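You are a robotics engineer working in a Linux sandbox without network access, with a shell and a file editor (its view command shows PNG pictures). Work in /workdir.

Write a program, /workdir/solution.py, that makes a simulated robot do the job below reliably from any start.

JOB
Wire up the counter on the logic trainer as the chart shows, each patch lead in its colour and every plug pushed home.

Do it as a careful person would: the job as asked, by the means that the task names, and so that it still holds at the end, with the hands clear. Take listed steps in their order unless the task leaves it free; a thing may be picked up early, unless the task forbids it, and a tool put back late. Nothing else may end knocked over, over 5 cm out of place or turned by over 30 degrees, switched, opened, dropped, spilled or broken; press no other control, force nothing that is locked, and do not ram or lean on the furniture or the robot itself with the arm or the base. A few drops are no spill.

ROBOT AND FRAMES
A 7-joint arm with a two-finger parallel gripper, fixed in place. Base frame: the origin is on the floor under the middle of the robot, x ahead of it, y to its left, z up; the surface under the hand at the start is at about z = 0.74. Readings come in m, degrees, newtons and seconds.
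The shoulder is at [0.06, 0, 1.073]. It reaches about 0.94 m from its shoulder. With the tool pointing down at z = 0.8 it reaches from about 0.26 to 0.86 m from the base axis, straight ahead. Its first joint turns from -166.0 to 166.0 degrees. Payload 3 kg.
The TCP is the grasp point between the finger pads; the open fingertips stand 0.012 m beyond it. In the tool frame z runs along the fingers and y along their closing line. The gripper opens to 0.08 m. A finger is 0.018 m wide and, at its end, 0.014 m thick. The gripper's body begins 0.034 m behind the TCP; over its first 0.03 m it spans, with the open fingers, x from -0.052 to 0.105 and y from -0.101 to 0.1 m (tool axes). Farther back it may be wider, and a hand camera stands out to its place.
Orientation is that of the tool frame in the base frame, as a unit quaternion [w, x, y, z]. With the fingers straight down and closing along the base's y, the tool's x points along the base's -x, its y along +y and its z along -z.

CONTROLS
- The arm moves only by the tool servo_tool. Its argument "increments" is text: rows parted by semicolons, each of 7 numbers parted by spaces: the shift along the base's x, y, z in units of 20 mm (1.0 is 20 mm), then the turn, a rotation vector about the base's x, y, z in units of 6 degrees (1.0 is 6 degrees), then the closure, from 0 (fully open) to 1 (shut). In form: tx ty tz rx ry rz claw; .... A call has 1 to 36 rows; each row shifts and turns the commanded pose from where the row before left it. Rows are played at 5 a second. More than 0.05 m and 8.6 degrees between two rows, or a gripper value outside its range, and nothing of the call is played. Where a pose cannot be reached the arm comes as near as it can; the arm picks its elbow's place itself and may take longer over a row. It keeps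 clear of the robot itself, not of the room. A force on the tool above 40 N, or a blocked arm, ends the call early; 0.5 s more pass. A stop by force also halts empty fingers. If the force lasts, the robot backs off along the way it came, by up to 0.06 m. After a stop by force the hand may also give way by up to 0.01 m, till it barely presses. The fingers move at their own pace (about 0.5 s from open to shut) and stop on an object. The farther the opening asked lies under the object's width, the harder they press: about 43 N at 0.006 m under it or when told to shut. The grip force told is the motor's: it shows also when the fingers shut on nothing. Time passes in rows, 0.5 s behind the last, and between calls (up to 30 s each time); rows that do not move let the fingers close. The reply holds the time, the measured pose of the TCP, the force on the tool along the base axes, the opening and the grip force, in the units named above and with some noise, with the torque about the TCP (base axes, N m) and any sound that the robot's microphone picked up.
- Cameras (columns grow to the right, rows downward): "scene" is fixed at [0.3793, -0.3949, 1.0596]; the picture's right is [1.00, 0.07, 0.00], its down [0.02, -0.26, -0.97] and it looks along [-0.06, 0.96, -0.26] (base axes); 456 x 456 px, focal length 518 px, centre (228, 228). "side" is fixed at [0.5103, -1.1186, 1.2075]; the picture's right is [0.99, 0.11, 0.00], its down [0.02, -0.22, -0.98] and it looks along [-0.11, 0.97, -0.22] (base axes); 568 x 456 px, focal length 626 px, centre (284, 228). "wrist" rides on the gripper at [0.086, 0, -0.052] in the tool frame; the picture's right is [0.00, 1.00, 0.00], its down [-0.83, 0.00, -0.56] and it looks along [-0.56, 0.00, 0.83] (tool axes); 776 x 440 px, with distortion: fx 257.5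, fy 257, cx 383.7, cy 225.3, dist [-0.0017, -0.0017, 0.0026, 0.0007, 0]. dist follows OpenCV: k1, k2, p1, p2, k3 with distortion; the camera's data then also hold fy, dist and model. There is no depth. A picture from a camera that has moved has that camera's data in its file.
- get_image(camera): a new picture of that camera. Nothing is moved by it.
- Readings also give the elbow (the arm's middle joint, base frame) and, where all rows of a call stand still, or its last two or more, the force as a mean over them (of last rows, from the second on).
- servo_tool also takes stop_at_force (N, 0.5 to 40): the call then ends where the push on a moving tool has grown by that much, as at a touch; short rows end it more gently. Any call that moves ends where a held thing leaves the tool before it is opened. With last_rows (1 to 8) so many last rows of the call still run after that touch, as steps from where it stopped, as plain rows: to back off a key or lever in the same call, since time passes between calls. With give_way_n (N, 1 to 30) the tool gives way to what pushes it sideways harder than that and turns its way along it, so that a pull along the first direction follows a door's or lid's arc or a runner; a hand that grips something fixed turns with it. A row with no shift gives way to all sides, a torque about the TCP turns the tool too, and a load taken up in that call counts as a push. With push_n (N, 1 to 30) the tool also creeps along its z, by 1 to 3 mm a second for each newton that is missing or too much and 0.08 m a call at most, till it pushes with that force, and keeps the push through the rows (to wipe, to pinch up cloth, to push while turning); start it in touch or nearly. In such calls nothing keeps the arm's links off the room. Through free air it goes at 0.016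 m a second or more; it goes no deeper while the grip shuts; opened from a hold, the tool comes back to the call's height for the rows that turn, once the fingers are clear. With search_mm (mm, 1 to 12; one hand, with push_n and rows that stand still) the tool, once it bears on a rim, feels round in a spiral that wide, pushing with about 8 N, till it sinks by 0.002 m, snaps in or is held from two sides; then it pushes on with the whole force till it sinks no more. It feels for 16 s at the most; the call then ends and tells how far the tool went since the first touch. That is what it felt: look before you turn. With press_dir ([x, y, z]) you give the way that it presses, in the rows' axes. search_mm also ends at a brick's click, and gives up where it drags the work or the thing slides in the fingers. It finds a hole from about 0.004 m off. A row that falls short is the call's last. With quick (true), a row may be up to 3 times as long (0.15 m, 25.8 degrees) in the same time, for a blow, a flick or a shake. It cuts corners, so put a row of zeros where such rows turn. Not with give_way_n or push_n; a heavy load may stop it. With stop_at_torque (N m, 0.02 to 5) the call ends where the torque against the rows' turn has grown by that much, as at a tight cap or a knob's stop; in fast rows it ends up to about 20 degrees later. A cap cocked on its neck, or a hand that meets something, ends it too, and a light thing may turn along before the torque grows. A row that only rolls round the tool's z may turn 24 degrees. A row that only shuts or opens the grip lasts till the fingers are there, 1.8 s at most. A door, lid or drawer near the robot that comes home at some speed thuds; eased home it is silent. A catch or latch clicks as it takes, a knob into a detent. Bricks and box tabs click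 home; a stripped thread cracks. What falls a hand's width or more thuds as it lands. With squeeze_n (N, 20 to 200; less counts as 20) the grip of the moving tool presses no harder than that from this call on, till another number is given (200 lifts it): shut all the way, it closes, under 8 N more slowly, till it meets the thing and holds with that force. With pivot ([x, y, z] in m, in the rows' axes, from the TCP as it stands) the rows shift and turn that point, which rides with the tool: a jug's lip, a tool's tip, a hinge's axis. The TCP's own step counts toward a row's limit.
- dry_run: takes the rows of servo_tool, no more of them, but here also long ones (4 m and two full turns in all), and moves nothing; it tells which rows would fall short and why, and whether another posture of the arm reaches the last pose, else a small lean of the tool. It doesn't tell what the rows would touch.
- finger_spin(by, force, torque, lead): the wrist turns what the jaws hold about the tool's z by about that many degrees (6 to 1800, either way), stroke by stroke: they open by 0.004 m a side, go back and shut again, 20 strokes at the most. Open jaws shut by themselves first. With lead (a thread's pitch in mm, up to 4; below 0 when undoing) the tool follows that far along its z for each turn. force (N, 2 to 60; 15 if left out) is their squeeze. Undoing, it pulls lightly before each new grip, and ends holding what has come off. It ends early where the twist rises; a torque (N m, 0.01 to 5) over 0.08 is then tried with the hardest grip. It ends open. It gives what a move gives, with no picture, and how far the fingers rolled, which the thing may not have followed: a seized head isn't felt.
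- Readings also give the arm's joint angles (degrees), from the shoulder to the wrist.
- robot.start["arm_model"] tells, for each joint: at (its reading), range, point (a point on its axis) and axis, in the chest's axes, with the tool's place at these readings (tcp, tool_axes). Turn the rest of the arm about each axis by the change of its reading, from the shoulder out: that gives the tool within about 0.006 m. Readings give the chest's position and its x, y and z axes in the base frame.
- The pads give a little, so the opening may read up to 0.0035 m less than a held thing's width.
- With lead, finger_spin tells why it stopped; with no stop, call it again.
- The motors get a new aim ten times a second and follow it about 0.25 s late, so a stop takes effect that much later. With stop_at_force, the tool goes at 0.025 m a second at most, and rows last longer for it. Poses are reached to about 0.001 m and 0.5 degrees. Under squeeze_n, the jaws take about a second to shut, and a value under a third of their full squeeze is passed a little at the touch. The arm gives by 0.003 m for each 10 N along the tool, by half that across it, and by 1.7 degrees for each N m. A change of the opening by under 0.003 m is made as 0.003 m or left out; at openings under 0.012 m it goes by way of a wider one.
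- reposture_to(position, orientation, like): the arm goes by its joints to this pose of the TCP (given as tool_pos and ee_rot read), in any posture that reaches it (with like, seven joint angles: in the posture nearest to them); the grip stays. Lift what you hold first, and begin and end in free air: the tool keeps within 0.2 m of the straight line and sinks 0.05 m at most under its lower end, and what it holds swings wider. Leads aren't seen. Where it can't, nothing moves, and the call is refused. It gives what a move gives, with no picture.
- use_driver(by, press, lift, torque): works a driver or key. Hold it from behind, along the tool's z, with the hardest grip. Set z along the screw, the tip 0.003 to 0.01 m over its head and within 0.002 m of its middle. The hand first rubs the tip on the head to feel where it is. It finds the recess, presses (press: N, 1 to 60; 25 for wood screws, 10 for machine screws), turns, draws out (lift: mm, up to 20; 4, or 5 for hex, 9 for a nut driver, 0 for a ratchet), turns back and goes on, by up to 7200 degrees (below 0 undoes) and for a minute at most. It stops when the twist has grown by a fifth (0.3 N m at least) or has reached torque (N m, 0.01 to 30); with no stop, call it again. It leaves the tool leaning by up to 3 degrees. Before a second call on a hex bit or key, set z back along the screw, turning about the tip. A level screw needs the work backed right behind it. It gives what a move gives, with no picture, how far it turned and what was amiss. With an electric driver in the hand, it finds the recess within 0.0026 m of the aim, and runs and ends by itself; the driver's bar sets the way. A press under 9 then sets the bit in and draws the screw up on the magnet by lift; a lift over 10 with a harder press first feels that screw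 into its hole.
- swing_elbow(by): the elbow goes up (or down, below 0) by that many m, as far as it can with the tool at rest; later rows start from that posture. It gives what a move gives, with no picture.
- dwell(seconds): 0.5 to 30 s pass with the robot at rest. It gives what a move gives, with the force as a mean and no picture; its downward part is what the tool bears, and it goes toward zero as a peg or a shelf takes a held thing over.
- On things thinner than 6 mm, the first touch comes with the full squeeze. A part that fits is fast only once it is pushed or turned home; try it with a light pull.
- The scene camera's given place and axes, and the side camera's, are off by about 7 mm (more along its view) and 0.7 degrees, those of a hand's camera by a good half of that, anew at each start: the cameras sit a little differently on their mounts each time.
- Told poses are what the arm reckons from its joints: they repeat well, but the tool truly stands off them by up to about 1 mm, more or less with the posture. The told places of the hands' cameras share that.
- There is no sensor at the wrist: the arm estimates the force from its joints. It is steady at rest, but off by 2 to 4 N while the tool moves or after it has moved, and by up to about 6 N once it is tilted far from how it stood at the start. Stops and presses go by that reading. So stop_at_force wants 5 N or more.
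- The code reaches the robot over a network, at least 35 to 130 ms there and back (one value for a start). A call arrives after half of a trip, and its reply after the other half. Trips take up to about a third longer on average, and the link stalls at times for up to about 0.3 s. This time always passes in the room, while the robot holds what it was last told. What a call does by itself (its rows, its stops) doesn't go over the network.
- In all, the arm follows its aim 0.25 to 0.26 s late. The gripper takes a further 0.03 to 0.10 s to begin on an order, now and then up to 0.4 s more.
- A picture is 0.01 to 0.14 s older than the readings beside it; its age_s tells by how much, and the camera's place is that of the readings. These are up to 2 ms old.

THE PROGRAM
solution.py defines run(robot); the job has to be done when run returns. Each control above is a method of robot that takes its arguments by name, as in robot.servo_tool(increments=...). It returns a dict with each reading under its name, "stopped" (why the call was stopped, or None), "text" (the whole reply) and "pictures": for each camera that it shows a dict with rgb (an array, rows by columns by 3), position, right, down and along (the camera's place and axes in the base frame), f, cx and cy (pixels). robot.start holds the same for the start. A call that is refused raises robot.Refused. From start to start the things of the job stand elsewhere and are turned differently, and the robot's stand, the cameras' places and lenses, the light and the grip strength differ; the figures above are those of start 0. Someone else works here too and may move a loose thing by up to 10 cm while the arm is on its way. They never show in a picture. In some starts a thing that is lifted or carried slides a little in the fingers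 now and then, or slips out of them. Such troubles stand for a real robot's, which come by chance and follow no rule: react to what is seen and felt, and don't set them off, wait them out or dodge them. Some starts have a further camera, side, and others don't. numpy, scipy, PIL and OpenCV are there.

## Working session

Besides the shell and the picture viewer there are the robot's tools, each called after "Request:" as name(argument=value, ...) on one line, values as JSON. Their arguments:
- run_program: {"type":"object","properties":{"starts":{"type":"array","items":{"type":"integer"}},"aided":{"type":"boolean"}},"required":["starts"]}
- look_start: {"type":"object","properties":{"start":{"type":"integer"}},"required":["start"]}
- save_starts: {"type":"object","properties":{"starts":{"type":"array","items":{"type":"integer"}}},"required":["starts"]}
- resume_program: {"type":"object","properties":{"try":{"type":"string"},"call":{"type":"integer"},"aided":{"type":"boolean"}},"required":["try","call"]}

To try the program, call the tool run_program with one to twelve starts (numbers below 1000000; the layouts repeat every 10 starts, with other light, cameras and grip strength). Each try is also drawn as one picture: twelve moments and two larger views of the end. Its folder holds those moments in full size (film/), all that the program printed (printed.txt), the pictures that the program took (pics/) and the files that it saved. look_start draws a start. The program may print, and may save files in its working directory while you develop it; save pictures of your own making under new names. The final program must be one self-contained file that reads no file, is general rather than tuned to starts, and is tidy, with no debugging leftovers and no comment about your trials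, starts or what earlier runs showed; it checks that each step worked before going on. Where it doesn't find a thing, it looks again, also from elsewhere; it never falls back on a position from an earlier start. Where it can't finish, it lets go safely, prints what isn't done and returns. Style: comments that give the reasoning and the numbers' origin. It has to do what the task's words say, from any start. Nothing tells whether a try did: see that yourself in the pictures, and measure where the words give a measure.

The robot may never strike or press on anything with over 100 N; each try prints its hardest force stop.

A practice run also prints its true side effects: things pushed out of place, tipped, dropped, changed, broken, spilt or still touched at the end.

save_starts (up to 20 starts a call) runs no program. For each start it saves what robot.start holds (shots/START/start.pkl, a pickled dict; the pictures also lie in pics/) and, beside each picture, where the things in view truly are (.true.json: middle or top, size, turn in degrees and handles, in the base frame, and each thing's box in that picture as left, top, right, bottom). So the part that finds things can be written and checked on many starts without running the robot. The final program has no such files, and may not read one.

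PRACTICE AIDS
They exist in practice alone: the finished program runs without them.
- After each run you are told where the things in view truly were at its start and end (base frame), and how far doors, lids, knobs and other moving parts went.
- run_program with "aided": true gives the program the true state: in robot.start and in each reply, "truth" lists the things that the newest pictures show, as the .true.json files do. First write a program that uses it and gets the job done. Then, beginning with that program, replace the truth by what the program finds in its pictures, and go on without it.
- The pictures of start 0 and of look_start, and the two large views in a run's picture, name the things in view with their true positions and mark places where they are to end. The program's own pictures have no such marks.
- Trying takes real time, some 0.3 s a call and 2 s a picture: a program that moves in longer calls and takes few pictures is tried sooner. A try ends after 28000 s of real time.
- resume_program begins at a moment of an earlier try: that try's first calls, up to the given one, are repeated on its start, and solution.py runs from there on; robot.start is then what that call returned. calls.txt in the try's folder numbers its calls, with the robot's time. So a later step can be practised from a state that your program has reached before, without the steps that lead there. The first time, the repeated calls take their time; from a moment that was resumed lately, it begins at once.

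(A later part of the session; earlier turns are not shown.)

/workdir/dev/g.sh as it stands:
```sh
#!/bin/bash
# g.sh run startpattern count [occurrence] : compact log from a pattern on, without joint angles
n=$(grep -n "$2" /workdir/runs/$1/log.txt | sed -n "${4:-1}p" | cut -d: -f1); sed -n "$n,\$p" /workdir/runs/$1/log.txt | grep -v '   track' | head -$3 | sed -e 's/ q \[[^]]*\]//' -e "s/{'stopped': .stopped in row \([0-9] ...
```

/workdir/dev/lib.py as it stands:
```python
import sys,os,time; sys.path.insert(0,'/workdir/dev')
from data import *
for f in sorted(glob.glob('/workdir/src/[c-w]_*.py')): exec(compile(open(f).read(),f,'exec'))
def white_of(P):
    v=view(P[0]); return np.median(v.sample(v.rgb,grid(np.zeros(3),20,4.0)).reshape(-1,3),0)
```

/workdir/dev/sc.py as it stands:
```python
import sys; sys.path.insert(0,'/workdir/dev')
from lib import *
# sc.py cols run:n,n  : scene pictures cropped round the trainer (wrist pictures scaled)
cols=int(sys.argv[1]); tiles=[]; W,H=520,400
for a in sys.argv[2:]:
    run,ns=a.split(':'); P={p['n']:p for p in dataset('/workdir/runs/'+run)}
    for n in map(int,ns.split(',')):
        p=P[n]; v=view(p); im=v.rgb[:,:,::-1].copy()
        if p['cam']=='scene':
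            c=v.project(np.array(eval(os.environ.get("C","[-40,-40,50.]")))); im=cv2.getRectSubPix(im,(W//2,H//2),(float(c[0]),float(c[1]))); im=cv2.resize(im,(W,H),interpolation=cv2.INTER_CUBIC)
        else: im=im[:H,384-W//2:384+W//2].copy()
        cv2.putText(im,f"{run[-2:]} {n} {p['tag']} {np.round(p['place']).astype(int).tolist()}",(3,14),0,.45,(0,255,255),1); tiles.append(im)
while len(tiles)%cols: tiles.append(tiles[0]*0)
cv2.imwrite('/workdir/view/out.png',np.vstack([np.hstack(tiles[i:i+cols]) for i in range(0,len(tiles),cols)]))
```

View /workdir/runs/025_start73/film.png

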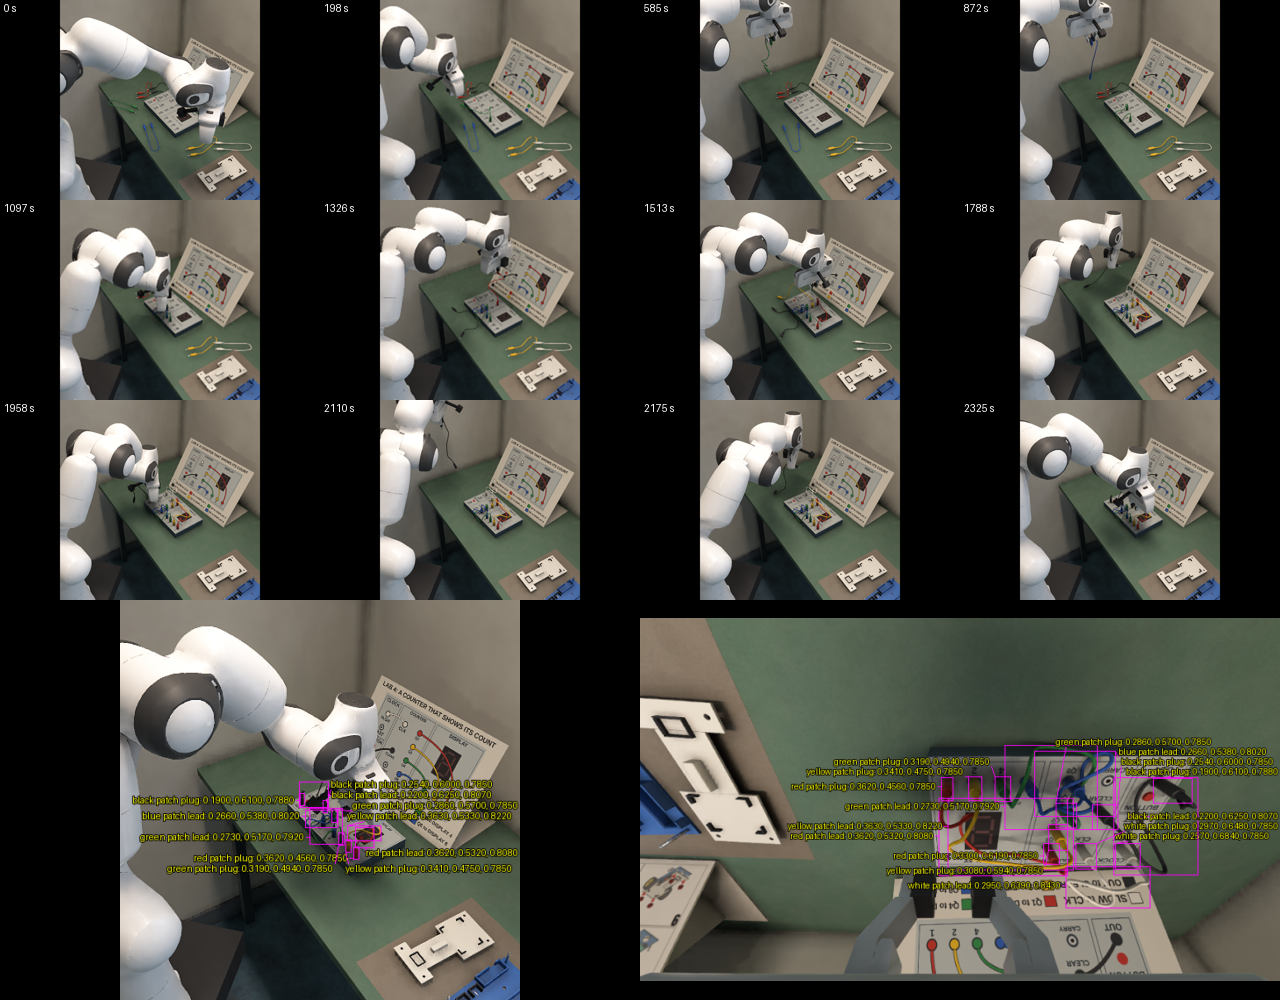

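```bash
cd /workdir; for r in 025_start73 025_start75 025_start74; do echo $r; grep -E '^## (=====|TROUBLE|frame|trainer|lost|hooked|caught|pinch|unplug|pulled|EMPTY|END)|plugs' runs/$r/log.txt | cut -c1-170 | head -70; done
```

```text
025_start73
## frame [309.9, 577.4, 773.3] -42.85 mount [10.9, -14.0, -90.9, -1.2, -3.0, 0.8] edges [[129.0, 151.0, 289.0], [291.0, 591.0, 447.0], [222.0, 233.0, 78.0]]
## ===== green 4 0
   plugs green [(0.97, [-131, -161, -27], 30, -3), (0.96, [-149, -130, -27], 30, -2), (0.41, [-188, -153, -28], 27, -3)]
   plugs blue [(0.95, [0, -166, -27], 163, -11), (0.92, [11, -132, -27], 164, -9)]
   plugs red [(0.97, [-204, -70, -27], -114, -3), (0.96, [-237, -54, -27], -116, -1), (0.41, [-225, -4, -29], 148, 0)]
   plugs yellow [(0.92, [265, -76, -28], -110, -3), (0.91, [231, -63, -28], -110, -3)]
   plugs white [(0.83, [279, 65, -26], -124, -3), (0.82, [308, 44, -26], -124, -4), (0.54, [-176, 118, -12], 152, 36)]
   plugs black [(0.79, [-199, 15, -26], -100, -3), (0.73, [-233, 22, -26], -96, -6)]
   plugs green [(0.88, [-148, -131, -26], 27, -5), (0.86, [-130, -161, -26], 29, -5), (0.5, [-156, -139, -20], -170, 33)]
   plugs green [(0.97, [-149, -130, -27], 31, 3), (0.93, [-131, -161, -28], 30, 3), (0.4, [-191, -153, -29], 28, -3)]
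## ===== green Q4 1
   plugs green [(0.56, [-134, -97, -21], -171, 20), (0.53, [-95, -87, -16], 175, 35), (0.52, [66, -48, 6], -120, -1)]
## TROUBLE green the plug lies too near to something
   plugs green [(0.61, [-132, -95, -22], -172, 17), (0.51, [-89, -87, -15], 176, 40)]
## TROUBLE green the plug lies too near to something
## unplug pull 4 30 [60.4, -53.5, 29.1]
## pulled [0.2, 0.6, 17.3] [-0.5, 0.4, -1.4] pop
## caught [60.4, -53.9, 144.6] [-0.2, -0.2, -2.6]
## caught c [0.8, 0.1, 16.9] tilt 1 | [([-78, -94, -24], 31, 18), ([61, -54, 128], 20, 89)]
## ===== green 4 2
   plugs green [(0.95, [-195, -127, -24], 177, -10), (0.48, [-8, -145, -17], -44, 35), (0.43, [-151, -132, -28], 168, 8)]
   plugs green [(0.93, [-197, -125, -28], 173, 3), (0.46, [-203, -125, -13], 166, 58), (0.34, [-134, -133, -25], -5, -10)]
## ===== green Q4 3
   plugs green [(0.5, [-45, -103, -24], -23, -7), (0.5, [-6, -100, -16], -136, 47), (0.49, [65, -49, 7], -123, -1)]
## TROUBLE green the plug lies too near to something
   plugs green [(0.48, [-45, -100, -29], -19, 1), (0.45, [-2, -95, -15], -133, 46), (0.41, [-63, -94, -21], -37, -19)]
   plugs green [(0.63, [-45, -100, -28], -20, -2), (0.37, [-6, -105, -14], -125, 32), (0.3, [-22, -119, 4], 17, 52)]
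   plugs blue [(0.96, [3, -170, -27], 163, -9), (0.92, [16, -123, -29], 155, -1)]
   plugs red [(0.96, [-205, -70, -27], -114, -4), (0.96, [-237, -55, -27], -116, 0), (0.43, [-226, -4, -29], 148, 0)]
   plugs yellow [(0.91, [265, -76, -28], -110, -3), (0.9, [231, -63, -28], -110, -3)]
   plugs white [(0.82, [279, 65, -26], -124, -3), (0.81, [308, 44, -26], -124, -5), (0.53, [-175, 116, -9], 152, 36)]
   plugs black [(0.77, [-200, 15, -26], -101, -4), (0.68, [-234, 22, -25], -96, -6)]
   plugs green [(0.5, [-45, -100, -29], -19, 2), (0.44, [-66, -91, -21], 176, -44), (0.44, [-8, -106, -18], -129, 38)]
## TROUBLE green the plug lies too near to something
## unplug pull 4 30 [60.5, -53.1, 27.0]
## pulled [-0.6, 0.0, 17.5] [0.3, 1.1, -1.1] pop
## ===== green 4 4
   plugs green [(0.75, [45, -111, -17], -87, 39), (0.56, [-64, -114, -28], -59, 8), (0.48, [14, -97, -2], 53, -7)]
   plugs green [(0.73, [45, -113, -16], -91, 34), (0.44, [-3, -110, -17], -141, 37), (0.39, [15, -98, 0], 51, -4)]
## ===== green Q4 5
   plugs green [(0.52, [65, -48, 7], -121, -1), (0.51, [-13, -123, -23], -23, 21), (0.47, [-15, -125, -17], 141, 43)]
   plugs green [(0.4, [70, -46, 13], 45, 19)]
## TROUBLE green the plug is not as it seemed
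   plugs green [(0.67, [-12, -122, -24], -28, 9), (0.38, [-9, -124, -13], -13, 61), (0.37, [32, -141, -21], -141, 28)]
   plugs green [(0.65, [-12, -122, -23], -29, 12), (0.36, [-5, -126, -13], 120, 51), (0.34, [33, -141, -23], -138, 22)]
## ===== blue 8 0
   plugs blue [(0.98, [3, -171, -29], 163, 0), (0.97, [30, -102, -29], 145, 1), (0.31, [130, -206, -29], -10, -1)]
   plugs blue [(1.0, [3, -171, -28], 164, 3), (0.51, [-3, -167, -13], -169, 60)]
## ===== blue Q8 1
   plugs blue [(0.85, [-146, -93, -24], -178, 18), (0.51, [-134, -97, -13], 34, 31), (0.44, [-102, -90, -14], 168, 28)]
## TROUBLE blue the plug lies too near to something
   plugs blue [(0.89, [-147, -93, -25], 180, 20), (0.42, [-45, -89, -12], 169, 40), (0.41, [-72, -89, -15], 169, 34)]
## TROUBLE blue the plug lies too near to something
## unplug pull 8 30 [31.5, -53.6, 28.5]
## pulled [0.2, -0.8, 18.3] [-1.0, 0.2, -0.6] pop
## ===== blue 8 2
   plugs blue [(1.0, [-6, -168, -29], 52, 3), (0.99, [-177, -109, -28], -171, -2), (0.32, [-22, -120, -10], 61, 53)]
   plugs blue [(0.99, [-7, -168, -28], 51, 3), (0.41, [-2, -161, -11], 57, 77), (0.38, [-32, -185, -20], -61, 29)]
## hooked [32.2, -56.5, 50.2] [0.7, 0.4, -1.8]
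## hooked not seen
## unplug press_again 8 30 [30.8, -53.6, 27.2]
## hooked [33.0, -59.1, 45.8] [0.8, -0.0, -2.6]
## hooked not seen
## unplug press_again 8 -15 [32.1, -54.1, 27.5]
## ===== blue Q8 3
   plugs blue [(0.99, [-164, -100, -29], 168, 1)]
   plugs blue [(0.99, [-163, -101, -29], 168, 2), (0.55, [-169, -104, -15], 140, 51)]
## ===== black aside 0
   plugs black [(0.83, [-199, 14, -27], -101, -1), (0.74, [-234, 22, -25], -98, -10), (0.39, [-179, 127, -4], 109, 49)]
   plugs black [(0.8, [-199, 16, -29], -101, -2), (0.79, [-234, 23, -28], -99, -2), (0.39, [-200, 11, -16], -110, 46)]
025_start75
## frame [244.4, 607.7, 773.9] -44.9 mount [-34.6, -31.6, -99.7, -0.7, -7.8, 3.1] edges [[124.0, 132.0, 278.0], [272.0, 572.0, 422.0], [252.0, 252.0, 102.0]]
## ===== green 4 0
   plugs green [(0.98, [-59, -185, -27], -28, 0), (0.91, [-42, -153, -27], -28, 0), (0.39, [-152, -137, -28], 150, -6)]
   plugs blue [(0.86, [167, -190, -25], -157, -15), (0.85, [153, -157, -25], -156, -13), (0.39, [177, -188, -14], -173, 52)]
   plugs red [(0.98, [-206, -112, -28], -92, -1), (0.97, [-169, -113, -28], -91, -1)]
   plugs yellow [(0.8, [218, 12, -28], -129, -4), (0.77, [189, 34, -28], -128, -3)]
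   plugs white [(0.95, [247, -162, -24], -126, -8), (0.94, [277, -182, -24], -128, -8), (0.5, [-188, 113, -9], 154, 34)]
   plugs black [(0.81, [-218, 11, -27], -78, -4), (0.61, [-183, 18, -27], -79, -4)]
   plugs green [(0.86, [-59, -185, -28], -28, -3), (0.83, [-42, -155, -25], -29, -3), (0.4, [-154, -136, -27], 149, -7)]
   plugs green [(0.86, [-57, -185, -25], -30, 6), (0.8, [-42, -154, -28], -28, 4), (0.61, [-54, -184, -18], -51, 37)]
## ===== green Q4 1
   plugs green [(0.74, [-145, -114, -17], -150, 25), (0.5, [67, -46, 5], -120, 0), (0.48, [-122, -93, -13], -170, 40)]
   plugs green [(0.83, [-144, -114, -17], -149, 31), (0.38, [-114, -95, -16], -142, 43), (0.35, [-102, -82, 2], 42, -14)]
## ===== blue 8 0
   plugs blue [(0.97, [167, -191, -27], -155, -6), (0.95, [153, -158, -27], -155, -4)]
   plugs blue [(1.0, [153, -158, -28], -157, 2), (0.99, [167, -191, -28], -157, 4)]
## hooked [35.4, -55.9, 49.6] [-0.5, -0.2, -0.6]
## hooked not seen
## unplug press_again 8 30 [31.2, -55.8, 28.6]
## ===== blue Q8 1
   plugs blue [(0.75, [-145, -88, -20], 155, -5), (0.31, [-64, -90, -7], 141, 73)]
## TROUBLE blue the plug lies too near to something
   plugs blue [(0.78, [-146, -86, -22], 151, 4), (0.36, [-73, -105, -17], -121, 40), (0.34, [-95, -111, -28], -24, 9)]
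## TROUBLE blue the plug lies too near to something
## unplug pull 8 30 [30.6, -55.1, 27.8]
## pulled [-0.3, -0.4, 16.9] [-2.0, 0.5, -1.8] pop
## ===== blue 8 2
   plugs blue [(0.94, [-20, -126, -27], -5, 14), (0.91, [-140, -108, -19], 170, -8), (0.42, [-49, -89, -16], -170, 46)]
   plugs blue [(1.0, [-19, -127, -24], -6, 11), (0.47, [-51, -113, -7], -132, 39), (0.41, [-30, -83, 9], -159, 5)]
## TROUBLE blue the fingers missed the barrel
   plugs blue [(0.99, [12, -137, -29], 9, -1), (0.98, [-95, -160, -27], -104, -3), (0.4, [-57, -88, -19], 172, 30)]
   plugs blue [(1.01, [-95, -159, -28], -106, 4), (0.39, [-64, -97, -12], 135, 48), (0.35, [-52, -94, -9], 150, 44)]
## ===== blue Q8 3
   plugs blue [(0.66, [-48, -91, -21], 171, 25), (0.49, [-35, -94, -14], 23, 25)]
## TROUBLE blue the plug lies too near to something
   plugs blue [(0.77, [-46, -91, -22], 175, 18), (0.42, [-16, -89, -9], 5, -49)]
## TROUBLE blue the plug lies too near to something
## unplug pull 8 30 [31.1, -55.5, 29.0]
## pulled [-0.5, -0.1, 17.0] [-0.9, -0.4, -2.4] pop
## ===== blue 8 4
   plugs blue [(0.88, [-28, -142, -29], 82, 1), (0.73, [-60, -99, -27], 145, -5), (0.58, [-59, -103, -20], 124, 27)]
   plugs blue [(1.0, [-59, -99, -28], 147, 7), (0.79, [-55, -97, -15], 130, -40), (0.77, [-27, -144, -28], 79, 4)]
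## TROUBLE blue the plug is not as it seemed
   plugs blue [(0.9, [-28, -142, -29], 82, 1), (0.75, [-60, -99, -26], 146, -6), (0.57, [-60, -103, -19], 124, 26)]
   plugs blue [(1.0, [-60, -99, -28], 146, 5), (0.76, [-29, -143, -29], 83, 3), (0.42, [-32, -138, -26], -11, 17)]
## TROUBLE blue the plug is not as it seemed
   plugs blue [(0.93, [-28, -142, -28], 81, 0), (0.84, [-60, -99, -28], 145, 0)]
   plugs red [(0.98, [-206, -113, -28], -91, -2), (0.85, [-142, -111, -27], -80, -2), (0.31, [-149, -58, -29], 95, 3)]
   plugs yellow [(0.82, [218, 12, -28], -128, -3), (0.79, [190, 35, -28], -128, -3)]
   plugs white [(0.94, [234, -148, -24], -135, -10), (0.94, [277, -182, -24], -128, -9), (0.49, [-188, 113, -9], 153, 35)]
   plugs black [(0.81, [-218, 11, -26], -78, -5), (0.63, [-183, 17, -27], -78, -3), (0.56, [-142, -74, -11], -75, 50)]
   plugs blue [(0.91, [-28, -142, -29], 82, 1), (0.81, [-60, -99, -27], 145, -1)]
## pinch [-85.7, -134.0, 22.5] -50.55 18 4.76
## ===== blue 8 5
   plugs blue [(0.75, [-44, -122, -25], -149, -13), (0.69, [-8, -102, -29], 145, 1), (0.42, [-5, -113, -14], -2, 50)]
   plugs blue [(0.82, [-45, -122, -27], -156, 6), (0.8, [-8, -102, -28], 140, 8), (0.55, [-8, -113, -13], 11, 47)]
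## ===== black aside 0
   plugs black [(0.88, [-219, 11, -28], -79, -3), (0.75, [-183, 18, -28], -80, -3)]
   plugs black [(0.97, [-218, 11, -29], -80, 3), (0.84, [-183, 18, -29], -79, 3), (0.45, [-216, 6, -17], -98, 42)]
## ===== red Q1 0
   plugs red [(0.97, [-206, -113, -28], -88, -2), (0.97, [-143, -108, -29], -77, 2), (0.32, [-155, -49, -29], 100, 0)]
   plugs red [(1.0, [-207, -114, -28], -88, 3), (0.5, [-204, -120, -13], -119, 60)]
## ===== red 1 1
   plugs red [(0.97, [-236, 2, -25], 176, 18), (0.38, [-152, -2, -15], 133, 38), (0.37, [-137, -14, 3], -16, -14)]
   plugs red [(1.01, [-237, 2, -24], 177, 12), (0.32, [-173, 0, -15], 153, 34)]
## ===== yellow Q2 0
   plugs yellow [(0.87, [188, 31, -27], -128, -1), (0.86, [216, 9, -27], -128, -1), (0.37, [232, 89, -29], 55, 2)]
   plugs yellow [(0.93, [188, 32, -28], -128, 3), (0.9, [216, 10, -28], -128, 5), (0.39, [244, 44, -28], -129, -3)]
## ===== yellow 2 1
   plugs yellow [(0.8, [-181, -46, -25], -116, 18), (0.58, [-149, 19, -5], 64, -15), (0.38, [-148, 19, -11], -122, 74)]
025_start74
## frame [579.8, 301.8, 773.5] -83.04 mount [2.6, -51.6, 45.5, -0.2, -2.9, -1.8] edges [[152.0, 129.0, 290.0], [280.0, 578.0, 446.0], [211.0, 247.0, 80.0]]
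## ===== green 4 0
   plugs green [(0.97, [-97, -174, -27], -24, -1), (0.94, [-82, -141, -27], -24, 0), (0.41, [-153, -150, -29], 158, -1)]
   plugs blue [(0.95, [118, -195, -25], 165, -6), (0.93, [127, -160, -26], 166, -1), (0.31, [142, -170, 10], 18, 73)]
   plugs red [(0.99, [-306, -140, -27], -96, -4), (0.99, [-270, -144, -27], -96, -4), (0.56, [-263, -153, 14], -97, -3)]
   plugs yellow [(0.87, [216, -3, -28], -80, -2), (0.67, [180, -10, -26], -80, -6)]
   plugs white [(0.97, [234, -180, -25], -116, -4), (0.97, [266, -195, -25], -117, -5), (0.53, [-187, 150, -16], 139, 39)]
   plugs black [(0.78, [-217, -10, -26], -96, -5), (0.74, [-181, -14, -26], -95, -5)]
   plugs green [(0.89, [-96, -174, -28], -24, -1), (0.85, [-82, -142, -26], -27, -6), (0.39, [-191, -93, -29], 160, 0)]
   plugs green [(0.96, [-96, -174, -27], -25, 4), (0.93, [-82, -141, -28], -24, 4), (0.33, [-121, -120, -29], -23, -2)]
## ===== green Q4 1
   plugs green [(0.59, [-139, -95, -23], -171, 21), (0.5, [66, -47, 6], -122, 3), (0.48, [57, -61, 16], -121, 30)]
## TROUBLE green the plug lies too near to something
   plugs green [(0.61, [-140, -93, -25], -172, 19), (0.49, [-94, -86, -14], 177, 37), (0.45, [-126, -94, -14], 25, 24)]
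## TROUBLE green the plug lies too near to something
## unplug pull 4 30 [60.1, -54.7, 29.9]
## pulled [0.5, -0.1, 16.5] [1.7, 0.3, -0.5] pop
## ===== green 4 2
   plugs green [(0.95, [-197, -118, -25], 173, -13), (0.49, [-14, -148, -27], 69, 8), (0.4, [-143, -130, -27], -16, -7)]
   plugs green [(0.92, [-198, -117, -28], 169, 4), (0.47, [-203, -114, -17], -176, 45), (0.4, [-166, -124, -28], 166, -4)]
## ===== green Q4 3
   plugs green [(0.47, [67, -45, 6], -121, 3), (0.43, [20, -95, -2], 56, -15), (0.43, [15, -101, -11], -113, 68)]
   plugs green [(0.65, [-41, -101, -21], -42, 24), (0.34, [9, -106, -5], -123, 45), (0.32, [-9, -131, -6], 23, 47)]
   plugs blue [(0.95, [118, -195, -25], 165, -6), (0.93, [127, -160, -26], 166, -1), (0.32, [131, -199, 0], -10, 68)]
   plugs red [(0.99, [-270, -144, -27], -95, -5), (0.99, [-305, -140, -27], -95, -5), (0.56, [-262, -153, 14], -96, -3)]
   plugs yellow [(0.89, [216, -3, -28], -79, -2), (0.67, [180, -10, -26], -80, -6)]
   plugs white [(0.98, [234, -179, -26], -116, -4), (0.95, [266, -195, -26], -117, -5), (0.49, [375, -45, -15], -60, 43)]
   plugs black [(0.77, [-217, -10, -26], -95, -5), (0.76, [-181, -14, -26], -96, -4)]
   plugs green [(0.47, [-41, -101, -23], -41, 21), (0.41, [14, -100, -9], -117, 65), (0.4, [65, -46, 6], -118, -5)]
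## TROUBLE green no loose plug is found
   plugs green [(0.47, [-44, -99, -23], 145, -9), (0.41, [66, -46, 6], -119, -5), (0.41, [14, -100, -8], -119, 63)]
   plugs green [(0.66, [-41, -101, -21], -42, 25), (0.35, [1, -118, -15], -129, 38), (0.31, [-7, -125, -13], 55, 53)]
   plugs blue [(0.93, [118, -195, -26], 166, -6), (0.93, [127, -160, -27], 166, -1), (0.33, [142, -169, 9], 26, 75)]
   plugs red [(1.0, [-271, -143, -28], -96, -4), (0.99, [-306, -139, -28], -96, -3), (0.53, [-264, -154, 13], -96, -4)]
   plugs yellow [(0.86, [216, -3, -29], -80, -2), (0.66, [180, -10, -26], -80, -6), (0.33, [177, 38, -29], 85, 3)]
   plugs white [(0.97, [234, -179, -25], -116, -4), (0.96, [266, -195, -25], -117, -5), (0.48, [-173, 144, -8], 76, 50)]
   plugs black [(0.78, [-217, -10, -27], -96, -4), (0.75, [-181, -15, -27], -95, -4)]
   plugs green [(0.48, [-44, -99, -23], 145, -12), (0.42, [14, -101, -9], -121, 61), (0.39, [-41, -106, -15], -11, 50)]
## TROUBLE green no loose plug is found
## unplug pull 4 30 [60.0, -55.4, 27.7]
## pulled [0.5, -0.3, 17.7] [0.8, -1.1, -0.9] pop
## ===== green 4 4
   plugs green [(0.91, [-16, -161, -24], 78, 11), (0.56, [-55, -99, -22], 3, 27), (0.41, [-73, -97, -22], 4, -26)]
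   plugs green [(0.83, [-16, -160, -23], 78, 13), (0.38, [-45, -204, -26], -65, 7), (0.36, [-70, -170, -26], -65, 16)]
## ===== green Q4 5
   plugs green [(0.58, [6, -107, -25], -144, -4), (0.54, [65, -47, 6], -123, 3), (0.44, [9, -100, -18], -32, 28)]
## TROUBLE green the plug lies too near to something
   plugs green [(0.57, [6, -107, -27], -145, 0), (0.48, [21, -95, -21], -131, -14), (0.37, [9, -103, -21], -37, 29)]
## TROUBLE green the plug lies too near to something
## unplug pull 4 30 [61.2, -55.7, 27.1]
## pulled [-0.0, 0.5, 18.3] [-0.2, -0.1, -1.0] pop
## ===== blue 8 0
   plugs blue [(0.96, [126, -159, -29], 164, 0), (0.96, [117, -193, -29], 164, -1)]
   plugs blue [(1.0, [117, -194, -28], 165, 3), (1.0, [126, -159, -27], 166, 2), (0.47, [112, -190, -13], -162, 60)]
## TROUBLE blue something lies under the fingers
   plugs blue [(0.99, [126, -159, -29], 165, 0), (0.98, [117, -194, -28], 163, 5)]
   plugs blue [(0.99, [118, -194, -27], 164, 3), (0.99, [127, -160, -27], 165, 2)]
## TROUBLE blue something lies under the fingers
   plugs green [(0.65, [106, -211, -25], 134, 4), (0.6, [76, -210, -26], 163, -9), (0.44, [99, -210, -28], 31, 0)]
   plugs blue [(0.95, [118, -194, -26], 163, -1), (0.94, [127, -160, -26], 166, -1), (0.32, [133, -200, -2], -12, 68)]
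   plugs red [(0.99, [-305, -140, -26], -96, -4), (0.99, [-270, -144, -26], -97, -3), (0.56, [-262, -153, 15], -96, -3)]
   plugs yellow [(0.88, [216, -3, -28], -79, -2), (0.67, [180, -10, -26], -80, -5), (0.31, [176, 33, -28], 87, 5)]
   plugs white [(0.98, [234, -180, -25], -116, -4), (0.96, [266, -195, -25], -117, -5), (0.53, [-186, 149, -14], 140, 39)]
   plugs black [(0.78, [-217, -9, -27], -96, -5), (0.75, [-181, -14, -27], -96, -3)]
   plugs blue [(0.92, [118, -195, -26], 166, -6), (0.91, [126, -160, -27], 165, -1)]
## pinch [151.6, -204.5, -21.5] 145.48 18 1.45
## ===== blue 8 1
   plugs blue [(0.98, [-4, -143, -28], -11, 1), (0.93, [-130, -150, -25], 164, 15), (0.48, [-122, -155, -14], 22, 56)]
   plugs blue [(1.0, [-131, -149, -24], 163, 13), (0.3, [-92, -170, -21], 135, -17)]
## ===== blue Q8 2
```

```bash
cd /workdir; for r in 025_start73 025_start75 025_start74; do echo $r; awk '/## ===== green 4 0/,/## ===== green Q4 1/' runs/$r/log.txt | grep -E '^## (hang|laid|before|upright|hover|up) ' | cut -c1-170;  awk '/## ===== blue 8 0/,/## ===== blue (Q8|8) 1/' runs/$r/log.txt | grep -E '^## (hang|laid|before|upright|hover|up) ' | cut -c1-170; done; cat dev/tg.py
```

```text
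025_start73
## hang c [9.6, -0.6, 7.6] tilt 90 | [([-194, -151, 110], -155, 85), ([-120, -134, 378], 1, 1)]
## laid c [8.9, 0.1, 8.5] tilt 90 | [([-169, -144, -24], -174, 18), ([34, -135, 141], 0, 0)]
## before c [10.7, -0.9, 8.4] tilt 90 | [([-150, -170, -24], -172, 17), ([99, -123, 62], 89, 0)]
## upright c [-4.2, -1.2, 19.2] tilt 0 | [([-116, -163, -24], 173, 15), ([100, -109, 57], 0, 90)]
## upright c [-4.4, -0.9, 19.1] tilt 0 | [([-92, -176, -24], -177, 18), ([81, -129, 72], 0, 90)]
## upright c [-4.0, -0.4, 19.4] tilt 0 | [([-100, -193, -25], -172, 13), ([100, -109, 57], 0, 90)]
## upright c [-4.3, -0.4, 19.5] tilt 0 | [([-81, -190, -24], -167, 18), ([80, -129, 72], 0, 90)]
## hang c [-5.6, 0.3, 19.7] tilt 0 | [([-167, -97, 148], 84, 83), ([-134, -135, 366], 0, 90)]
## laid c [-4.5, -0.0, 19.2] tilt 0 | [([-137, -95, -24], 127, 18), ([21, -136, 86], 0, 90)]
## hover c [-4.5, -1.9, 19.6] tilt 0 | [([-135, -94, -24], 35, 18), ([63, -54, 42], 0, 90)]
## up c [-5.2, -4.6, 136.0] tilt 1 | [([-134, -94, -24], 21, 18), ([61, -55, 12], 20, 89)]
## hang not seen
## laid c [-194.0, 4.0, 173.1] tilt 72 | [([-169, -139, -24], -179, 18)]
## before c [-31.3, -254.6, 94.8] tilt 73 | [([-154, -164, -24], 180, 17)]
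## upright c [-79.7, -219.3, 99.1] tilt 72 | [([-117, -184, -24], 177, 18)]
## hang not seen
## laid c [-168.3, -37.4, 130.0] tilt 72 | [([-143, -96, -24], 124, 18)]
## hover not seen
## up not seen
025_start75
## hang c [7.8, 0.4, 6.9] tilt 90 | [([-164, -136, 108], -158, 80), ([-122, -135, 378], 0, 0)]
## laid c [8.1, -0.4, 6.8] tilt 90 | [([-167, -143, -25], -178, 18), ([34, -135, 143], 0, 0)]
## before c [7.4, -0.4, 6.4] tilt 90 | [([-152, -178, -25], -170, 17), ([100, -125, 63], 89, 0)]
## upright c [-6.2, -0.6, 17.4] tilt 1 | [([64, -282, -93], -125, 69), ([100, -110, 58], 101, 89)]
## hang c [-5.4, -0.3, 17.4] tilt 0 | [([-159, -99, 147], 0, 90), ([-134, -134, 368], 0, 90)]
## laid c [-5.3, 0.4, 17.7] tilt 0 | [([-163, -123, -23], 144, 23), ([20, -135, 87], 0, 90)]
## hover c [-7.0, -0.2, 17.4] tilt 0 | [([-144, -109, -14], -170, 21), ([61, -56, 39], 0, 90)]
## up c [-4.3, -3.1, 139.1] tilt 0 | [([-145, -114, -15], -154, 22), ([60, -55, 11], 0, 90)]
## hang not seen
## laid c [-179.7, -17.4, 169.2] tilt 58 | [([-154, -117, -20], -169, 32)]
## before c [-12.8, -245.4, 92.2] tilt 73 | [([-144, -144, -25], -159, 17)]
## upright c [-45.3, -215.9, 100.3] tilt 73 | [([-115, -151, -25], -153, 17)]
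## hang not seen
## laid c [-3.4, -0.4, 18.8] tilt 0 | [([-150, -90, -19], -132, -4), ([21, -134, 86], 0, 90)]
## hover c [-178.9, -62.8, 75.3] tilt 91 | [([-150, -88, -19], -13, -1)]
## up not seen
025_start74
## hang c [10.0, 0.3, 7.4] tilt 91 | [([-178, -134, 107], -161, 84), ([-119, -135, 378], 0, -1)]
## laid c [10.4, 0.0, 8.1] tilt 90 | [([-168, -143, -25], -176, 18), ([36, -135, 141], 0, 0)]
## before c [8.8, 0.7, 7.7] tilt 90 | [([-149, -168, -25], -178, 17), ([102, -124, 62], 90, 0)]
## upright c [-5.4, 0.6, 20.3] tilt 0 | [([-113, -183, -25], 173, 18), ([100, -111, 55], 0, 90)]
## hang c [-4.4, 0.3, 20.9] tilt 0 | [([-175, -101, 146], 80, 82), ([-135, -135, 364], 0, 90)]
## laid c [-3.8, 0.0, 20.9] tilt 1 | [([-141, -95, -25], 121, 18), ([21, -135, 84], -3, 89)]
## hover c [-4.3, 0.9, 20.2] tilt 0 | [([-139, -95, -25], 31, 18), ([62, -55, 39], 0, 90)]
## up c [-3.3, -3.9, 136.3] tilt 0 | [([-139, -94, -25], 20, 18), ([62, -55, 11], 0, 90)]
## hang c [5.7, 0.3, 16.0] tilt 66 | [([-127, -119, 190], 143, 12), ([-124, -135, 369], -1, 24)]
## laid c [5.6, 0.4, 15.8] tilt 65 | [([-28, -104, -19], 130, -13), ([31, -135, 133], 0, 25)]
## before c [5.3, 0.2, 15.9] tilt 65 | [([-47, -121, -28], 158, 1), ([-85, -127, 54], 89, 25)]
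## upright c [-4.9, 0.9, 22.1] tilt 4 | [([-44, -142, -26], -172, 9), ([-85, -110, 53], 96, 86)]
## hang c [-4.7, -0.3, 22.7] tilt 4 | [([-171, -118, 200], 149, 10), ([-135, -135, 362], 7, 86)]
## laid c [-5.0, 0.8, 21.9] tilt 4 | [([-63, -108, -21], 112, -3), ([20, -135, 82], 7, 86)]
## hover c [-5.1, 0.4, 21.8] tilt 4 | [([-2, -108, -26], 75, 11), ([60, -55, 38], 37, 86)]
## up c [-5.1, -1.5, 138.5] tilt 1 | [([0, -109, -26], 53, 11), ([61, -55, 11], 38, 89)]
## hang not seen
## laid not seen
import pickle,sys,subprocess
# tg.py colour tag,tag run run ... : sheet of the first such scene pictures
col,tags=sys.argv[1],sys.argv[2].split(','); args=[]
for r in sys.argv[3:]:
    r,_,after=r.partition('@'); P=pickle.load(open(f'/workdir/runs/{r}/pics.pkl','rb')); ns=[]; last=int(after or 0)
    for t in tags:
        last=[p['n'] for p in P if p['tag']==(col,t) and p['n']>last][0]; ns.append(last)
    args.append(r+':'+','.join(map(str,ns)))
print(args); subprocess.run(['python3','/workdir/dev/sc.py',str(len(tags))]+args)
```

```bash
cd /workdir; dev/g.sh 025_start73 '## ===== green 4 0' 75
```

```text
## ===== green 4 0
  14 [-1.1, -78.2, 150.1] 90 0 F [1.4, -0.1, -0.6] w 80.0  
  15 repo 33.8 [-220.2, -140.3, 220.4] -90 0 F [-1.8, 0.4, -2.1] w 80.0  
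  17 [-0.1, -139.4, 219.7] -90 0 F [-0.7, -0.3, 0.1] w 80.0  
  19 [200.9, -139.9, 219.1] -90 0 F [-0.8, -0.5, -2.5] w 80.0  
  21 [200.0, 10.4, 220.2] -90 0 F [-0.5, 1.0, -1.0] w 80.0  
  23 [3.4, 10.1, 220.9] -90 0 F [-0.2, -0.7, -1.5] w 80.0  
  25 [-220.0, 10.6, 221.0] -90 0 F [-0.3, -0.1, 0.2] w 80.0  
   plugs green [(0.97, [-131, -161, -27], 30, -3), (0.96, [-149, -130, -27], 30, -2), (0.41, [-188, -153, -28], 27, -3)]
   plugs blue [(0.95, [0, -166, -27], 163, -11), (0.92, [11, -132, -27], 164, -9)]
   plugs red [(0.97, [-204, -70, -27], -114, -3), (0.96, [-237, -54, -27], -116, -1), (0.41, [-225, -4, -29], 148, 0)]
   plugs yellow [(0.92, [265, -76, -28], -110, -3), (0.91, [231, -63, -28], -110, -3)]
   plugs white [(0.83, [279, 65, -26], -124, -3), (0.82, [308, 44, -26], -124, -4), (0.54, [-176, 118, -12], 152, 36)]
   plugs black [(0.79, [-199, 15, -26], -100, -3), (0.73, [-233, 22, -26], -96, -6)]
  27 repo 77.9 [-185.5, -176.7, 164.9] -90 0 F [-1.9, 0.0, -0.8] w 80.0  
  29 [-75.9, -145.5, 165.2] -90 0 F [-0.8, -0.7, 0.0] w 80.0  
  31 [-130.1, -210.4, 149.8] -90 0 F [0.6, -0.0, -1.1] w 80.0  
   plugs green [(0.88, [-148, -131, -26], 27, -5), (0.86, [-130, -161, -26], 29, -5), (0.5, [-156, -139, -20], -170, 33)]
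  33 repo 87.2 [-135.9, -174.6, 110.8] 27 0 F [-1.2, -1.2, -0.6] w 80.0  
  35 [-170.8, -140.5, 54.7] 27 0 F [-0.2, 1.0, -0.8] w 24.6  
   plugs green [(0.97, [-149, -130, -27], 31, 3), (0.93, [-131, -161, -28], 30, 3), (0.4, [-191, -153, -29], 28, -3)]
## grasp [-156.9, -134.5, -19.7] 1.29 31.0 0.0 24 -10 crowd 0
## table c [25.1, -1.8, 81.7] tilt 90 | [([-131, -160, -27], 31, 0), ([-149, -129, -27], 31, 0)]
  37 [-157.0, -132.6, -6.4] 31 0 F [0.1, -0.4, 0.5] w 24.6  
  38 [-156.7, -135.5, -19.4] 30 0 F [-1.0, -1.3, -1.8] w 24.6 {'stop_at_force': 8} 
  39 [-156.4, -135.4, -19.4] 30 0 F [-1.0, -1.0, -1.9] w 10.8 {'squeeze_n': 20} 
  40 [-157.2, -134.6, 69.6] 30 0 F [-0.7, 0.0, -1.5] w 10.8  
  41 [-156.5, -134.6, 385.9] 30 0 F [-1.1, -1.6, 0.6] w 10.8  
  42 [-129.5, -134.3, 385.4] 0 1 F [-0.7, 0.5, -0.9] w 10.8  
## hang c [9.6, -0.6, 7.6] tilt 90 | [([-194, -151, 110], -155, 85), ([-120, -134, 378], 1, 1)]
  44 [25.3, -135.2, 149.2] 0 0 F [-1.3, 0.2, -0.2] w 10.8  
## laid c [8.9, 0.1, 8.5] tilt 90 | [([-169, -144, -24], -174, 18), ([34, -135, 141], 0, 0)]
  46 [99.4, -132.7, 70.0] 90 0 F [0.5, 0.2, -1.7] w 10.8  
   seen 0.84 prior 86.75 beta 88.75 c [10.1, -0.7, 8.0] lane [100.0, -85.0, 0.0]
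## before c [10.7, -0.9, 8.4] tilt 90 | [([-150, -170, -24], -172, 17), ([99, -123, 62], 89, 0)]
  48 [100.0, -118.9, 6.8] 90 21 F [0.5, -0.2, -2.1] w 10.8  
  49 [99.4, -87.5, 30.7] 90 0 F [-2.3, -0.3, -1.3] w 11.3  
  50 [99.6, -87.5, 30.9] 90 0 F [-1.5, -0.6, -1.9] w 10.8 {'squeeze_n': 200} 
  51 [100.4, -95.8, 15.7] 90 0 F [1.1, 0.3, -0.7] w 10.8  
  52 [100.4, -84.0, 15.4] 90 0 F [0.4, 0.1, -0.4] w 10.8 {'stop_at_force': 8} STOP24, as far along as the tool got", 'stopped in row 24': "the force o
  53 [100.7, -104.5, 75.9] 90 0 F [-0.7, 0.5, -0.9] w 10.8  
   flat True [-6.7, -0.8, 22.1] side 90
## upright c [-4.2, -1.2, 19.2] tilt 0 | [([-116, -163, -24], 173, 15), ([100, -109, 57], 0, 90)]
   swing 25.0
  55 [125.2, -103.9, 90.8] 90 0 F [-1.3, 0.4, -1.5] w 10.8  
  57 [80.7, -124.1, 90.5] 90 0 F [0.8, -0.0, -2.8] w 10.8  
## swing 25.0 [25.0, 25.0, 25.0]
## upright c [-4.4, -0.9, 19.1] tilt 0 | [([-92, -176, -24], -177, 18), ([81, -129, 72], 0, 90)]
  59 [98.8, -94.8, 15.5] 90 0 F [-0.4, -0.8, -1.1] w 10.8  
  60 [99.3, -84.1, 16.0] 90 0 F [-0.6, -0.3, -0.9] w 10.8 {'stop_at_force': 10} STOP26, as far along as the tool got", 'stopped in row 26': "the force
  61 [99.5, -104.4, 76.1] 90 0 F [-1.1, -0.2, -1.0] w 10.8  
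   flat True [-6.8, -0.6, 22.3] side 90
## upright c [-4.0, -0.4, 19.4] tilt 0 | [([-100, -193, -25], -172, 13), ([100, -109, 57], 0, 90)]
   swing 25.0
  63 [124.0, -104.1, 91.0] 90 0 F [1.1, 0.2, -0.2] w 10.8  
  65 [79.2, -124.0, 91.4] 90 0 F [-0.6, 0.3, -0.5] w 10.8  
## swing 25.0 [25.0, 25.0, 25.0]
## upright c [-4.3, -0.4, 19.5] tilt 0 | [([-81, -190, -24], -167, 18), ([80, -129, 72], 0, 90)]
  67 [79.2, -123.8, 115.2] 90 0 F [0.0, 0.6, 0.2] w 10.8  
  68 [-128.6, -134.4, 385.4] 0 0 F [0.1, -0.1, 0.1] w 10.8  
## hang c [-5.6, 0.3, 19.7] tilt 0 | [([-167, -97, 148], 84, 83), ([-134, -135, 366], 0, 90)]
  70 [25.3, -135.5, 104.9] 0 0 F [0.2, -0.8, -1.2] w 10.8  
## laid c [-4.5, -0.0, 19.2] tilt 0 | [([-137, -95, -24], 127, 18), ([21, -136, 86], 0, 90)]
  72 [67.0, -52.4, 61.2] 30 0 F [-1.9, -0.6, -0.9] w 10.8  
## hover c [-4.5, -1.9, 19.6] tilt 0 | [([-135, -94, -24], 35, 18), ([63, -54, 42], 0, 90)]
  74 [72.5, -47.5, 64.0] 30 0 F [-0.3, 0.7, 0.3] w 10.8  
  75 [72.4, -47.5, 44.9] 30 0 F [0.2, -0.2, -1.5] w 10.8 {'stop_at_force': 7} STOP16, as far along as the tool got", 'stopped in row 16': "the force o
  76 [72.4, -47.9, 53.4] 30 0 F [0.5, 1.0, 0.9] w 10.8  
   touch [-5.0, -0.9, 20.4] side 30 ring [0.1, 0.0, 0.0]
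  78 [66.0, -51.5, 55.9] 30 0 F [-0.2, 0.2, -0.7] w 10.8  
  79 [65.6, -51.5, 39.8] 30 0 F [-0.5, 0.5, -0.5] w 10.8 {'stop_at_force': 7} STOP13, as far along as the tool got", 'stopped in row 13': "the force o
   felt (0, 0) depth 5.1 hand [0.7, -1.7, 5.1]
  80 [65.5, -51.5, 35.7] 30 0 F [-1.0, -1.2, 11.8] w 10.8 {'push_n': 12, 'give_way_n': 2} 
   pushed 12 0  depth 9.2 F [-1.5, 0.6, -11.8]
  81 [65.7, -52.0, 29.8] 30 0 F [-1.1, -1.8, 22.5] w 10.8 {'push_n': 24, 'give_way_n': 3} {'heard': 'snap'}
```

```bash
cd /workdir; ls runs | wc -l; ls runs | tr '\n' ' '; cat dev/t34.py; python3 dev/t34.py green blue 2>&1 | tail -90
```

```text
74
002_start0 003_start0 004_start0 004_start10 005_start0 005_start10 006_start0 007_start0 008_start0 009_start0 009_start2 009_start4 009_start7 010_start0 010_start15 010_start2 010_start9 011_start20 011_start21 011_start22 011_start23 011_start25 011_start27 012_start21 013_start21 014_start21 015_start21 016_start21 017_start30 017_start31 017_start32 017_start33 017_start34 017_start35 017_start36 017_start37 017_start38 017_start39 018_start40 018_start41 018_start42 018_start43 018_start44 018_start45 019_start42 020_start46 020_start47 020_start48 020_start49 020_start53 020_start54 021_start55 021_start56 021_start57 021_start58 021_start59 021_start60 021_start61 021_start62 022_start57 023_start58 024_start63 024_start64 024_start65 024_start66 024_start67 024_start68 024_start69 024_start70 024_start71 024_start72 025_start73 025_start74 025_start75 from lib import *
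import collections
R=collections.defaultdict(list)
runs=sorted(glob.glob('/workdir/runs/018_*')+glob.glob('/workdir/runs/02[01]_*')+glob.glob('/workdir/runs/02[4-9]_*')+glob.glob('/workdir/runs/03*'))
for run in runs:
    L=open(run+'/log.txt').read().split('\n'); cur=None; n=0; rec={}
    for l in L:
        m=re.match(r'\s+(\d+) (serv|repo)',l)
        if m: n=int(m.group(1))
        if run.endswith('021_start58') and n>200: break
        if l.startswith('## ====='):
            _,_,c,s,k=l.split(); key=c+('_aside' if s=='aside' else ''); r=rec.setdefault(key,dict(run=run,tr=[],hand=None,second=None,hov=None,pl=None,laid=None)); k=int(k); r['first']=r.get('first',s); isfirst=(s==r['first'])
        if l.startswith('   plugs') and rec and l.split()[1]==c:
            pl=eval(l.split(None,2)[2]); 
            if len([p for p in pl if p[0]>.6])>=2 and isfirst: r['pl']=pl
            if not isfirst and r['second'] is None and pl: r['second']=(pl[0][1][:2],pl[0][2],pl[0][0])
        if l.startswith('## grasp') and isfirst and r['hand'] is None and r['pl']:
            g=np.array(eval(l[9:l.index(']')+1])); pl=sorted(r['pl'][:2],key=lambda p:np.linalg.norm(g-np.array(p[1])+10*level(p[2])))
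            r['hand']='L' if np.cross(level(pl[0][2]),np.array(pl[1][1])-pl[0][1])[2]<0 else 'R'; r['gap']=round(np.linalg.norm(np.array(pl[1][1])-pl[0][1]))
        if l.startswith('## hover') and not isfirst and r['hov'] is None: r['hov']=n+1
        if l.startswith('## TROUBLE') or l.startswith('## hooked'): r['tr'].append(' '.join(l.split()[-3:]) if 'TROU' in l else 'hook')
    for k,r in rec.items(): R[k].append(r)
pickle.dump(dict(R),open('t34.pkl','wb'))
for k in sys.argv[1:]:
    print('==',k)
    for r in sorted(R[k],key=lambda r:str(r['hand'])): print(r['run'][-2:],r['hand'],r.get('gap'),r['second'],r['tr'][:2] or '')
== green
40 L 35 ([-64, -186], -102, 0.77) 
41 L 34 ([-64, -170], -106, 0.67) 
42 L 36 ([-66, -173], -107, 0.73) 
43 L 35 ([-72, -163], -115, 0.72) 
48 L 36 ([-85, -172], -113, 0.89) 
54 L 35 ([-81, -185], -110, 0.84) 
55 L 35 ([-55, -194], -97, 0.85) 
56 L 36 ([-77, -185], -108, 0.89) 
59 L 36 ([-63, -172], -104, 0.9) 
61 L 36 ([-80, -182], -109, 0.88) 
62 L 36 ([-66, -181], -104, 0.88) 
63 L 36 ([-72, -172], -112, 0.92) 
64 L 36 ([-83, -171], -114, 0.92) 
65 L 36 ([16, -257], -90, 0.55) ['as it seemed', 'as it seemed']
66 L 36 ([-78, -177], -111, 0.88) 
67 L 36 ([-75, -160], -119, 0.9) 
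68 L 36 ([-77, -180], -110, 0.87) 
69 L 36 ([-78, -160], -120, 0.89) 
70 L 36 ([-79, -169], -116, 0.85) 
71 L 35 ([-77, -159], -120, 0.88) 
72 L 36 ([-77, -172], -114, 0.91) 
73 L 36 ([-134, -97], -171, 0.56) ['near to something', 'near to something']
74 L 36 ([-139, -95], -171, 0.59) ['near to something', 'near to something']
75 L 35 ([-145, -114], -150, 0.74) 
44 R 36 ([-57, -173], 179, 0.85) ['not go home', 'between the fingers']
45 R 36 ([-96, -126], 166, 0.7) 
46 R 36 ([-55, -180], -173, 0.97) 
47 R 36 ([-39, -176], -179, 0.91) 
53 R 34 ([-52, -175], -179, 0.91) 
57 R 36 ([-103, -170], -174, 0.9) 
58 R 36 ([-86, -145], 168, 0.94) 
60 R 36 ([-61, -175], 180, 0.9) 
== blue
40 L 36 ([-87, -166], -103, 0.97) 
41 L 36 ([-82, -186], -92, 0.97) 
42 L 36 ([-90, -175], -92, 0.94) 
44 L 36 ([-49, -193], -92, 0.99) 
46 L 36 ([-75, -202], -91, 0.98) 
47 L 36 ([-107, -178], 174, 0.99) 
48 L 36 ([-72, -191], -87, 0.99) 
53 L 37 ([28, -61], 74, 0.5) ['plug is found', 'plug is found']
56 L 36 ([-78, -199], -92, 0.99) 
57 L 38 ([46, -253], -76, 0.37) ['plug is found', 'plug is found']
58 L 36 ([-102, -185], -130, 0.97) 
59 L 36 ([-96, -179], -100, 0.98) 
60 L 36 ([-99, -175], -102, 0.97) 
62 L 36 ([-95, -187], -100, 0.98) 
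63 L 37 ([47, -249], -105, 0.42) ['plug is found', 'plug is found']
64 L 36 ([-116, -158], -136, 0.99) 
65 L 37 ([-121, -99], 140, 0.92) ['near to something', 'near to something']
66 L 36 ([36, -49], -120, 0.47) ['plug is found', 'plug is found']
67 L 37 ([24, -64], -124, 0.54) ['as it seemed', 'plug is found']
68 L 35 ([-96, -162], -112, 0.98) 
69 L 36 ([-98, -169], -107, 0.99) 
70 L 36 ([54, -251], -128, 0.36) ['plug is found', 'plug is found']
71 L 36 ([-91, -183], -97, 0.97) 
72 L 36 ([-103, -175], -105, 0.97) 
73 L 74 ([-146, -93], -178, 0.85) ['near to something', 'near to something']
74 L 36 ([-164, -77], 155, 0.95) ['under the fingers', 'under the fingers']
75 L 36 ([-145, -88], 155, 0.75) ['hook', 'hook']
43 R 171 ([-86, -171], -89, 0.95) ['near to something', 'near to something']
45 R 36 ([27, -108], 48, 0.96) ['not go home']
54 R 36 ([-35, -176], 171, 0.97) 
55 R 36 ([-30, -131], -116, 0.95) 
61 R 36 ([-81, -175], 177, 0.98) 
```

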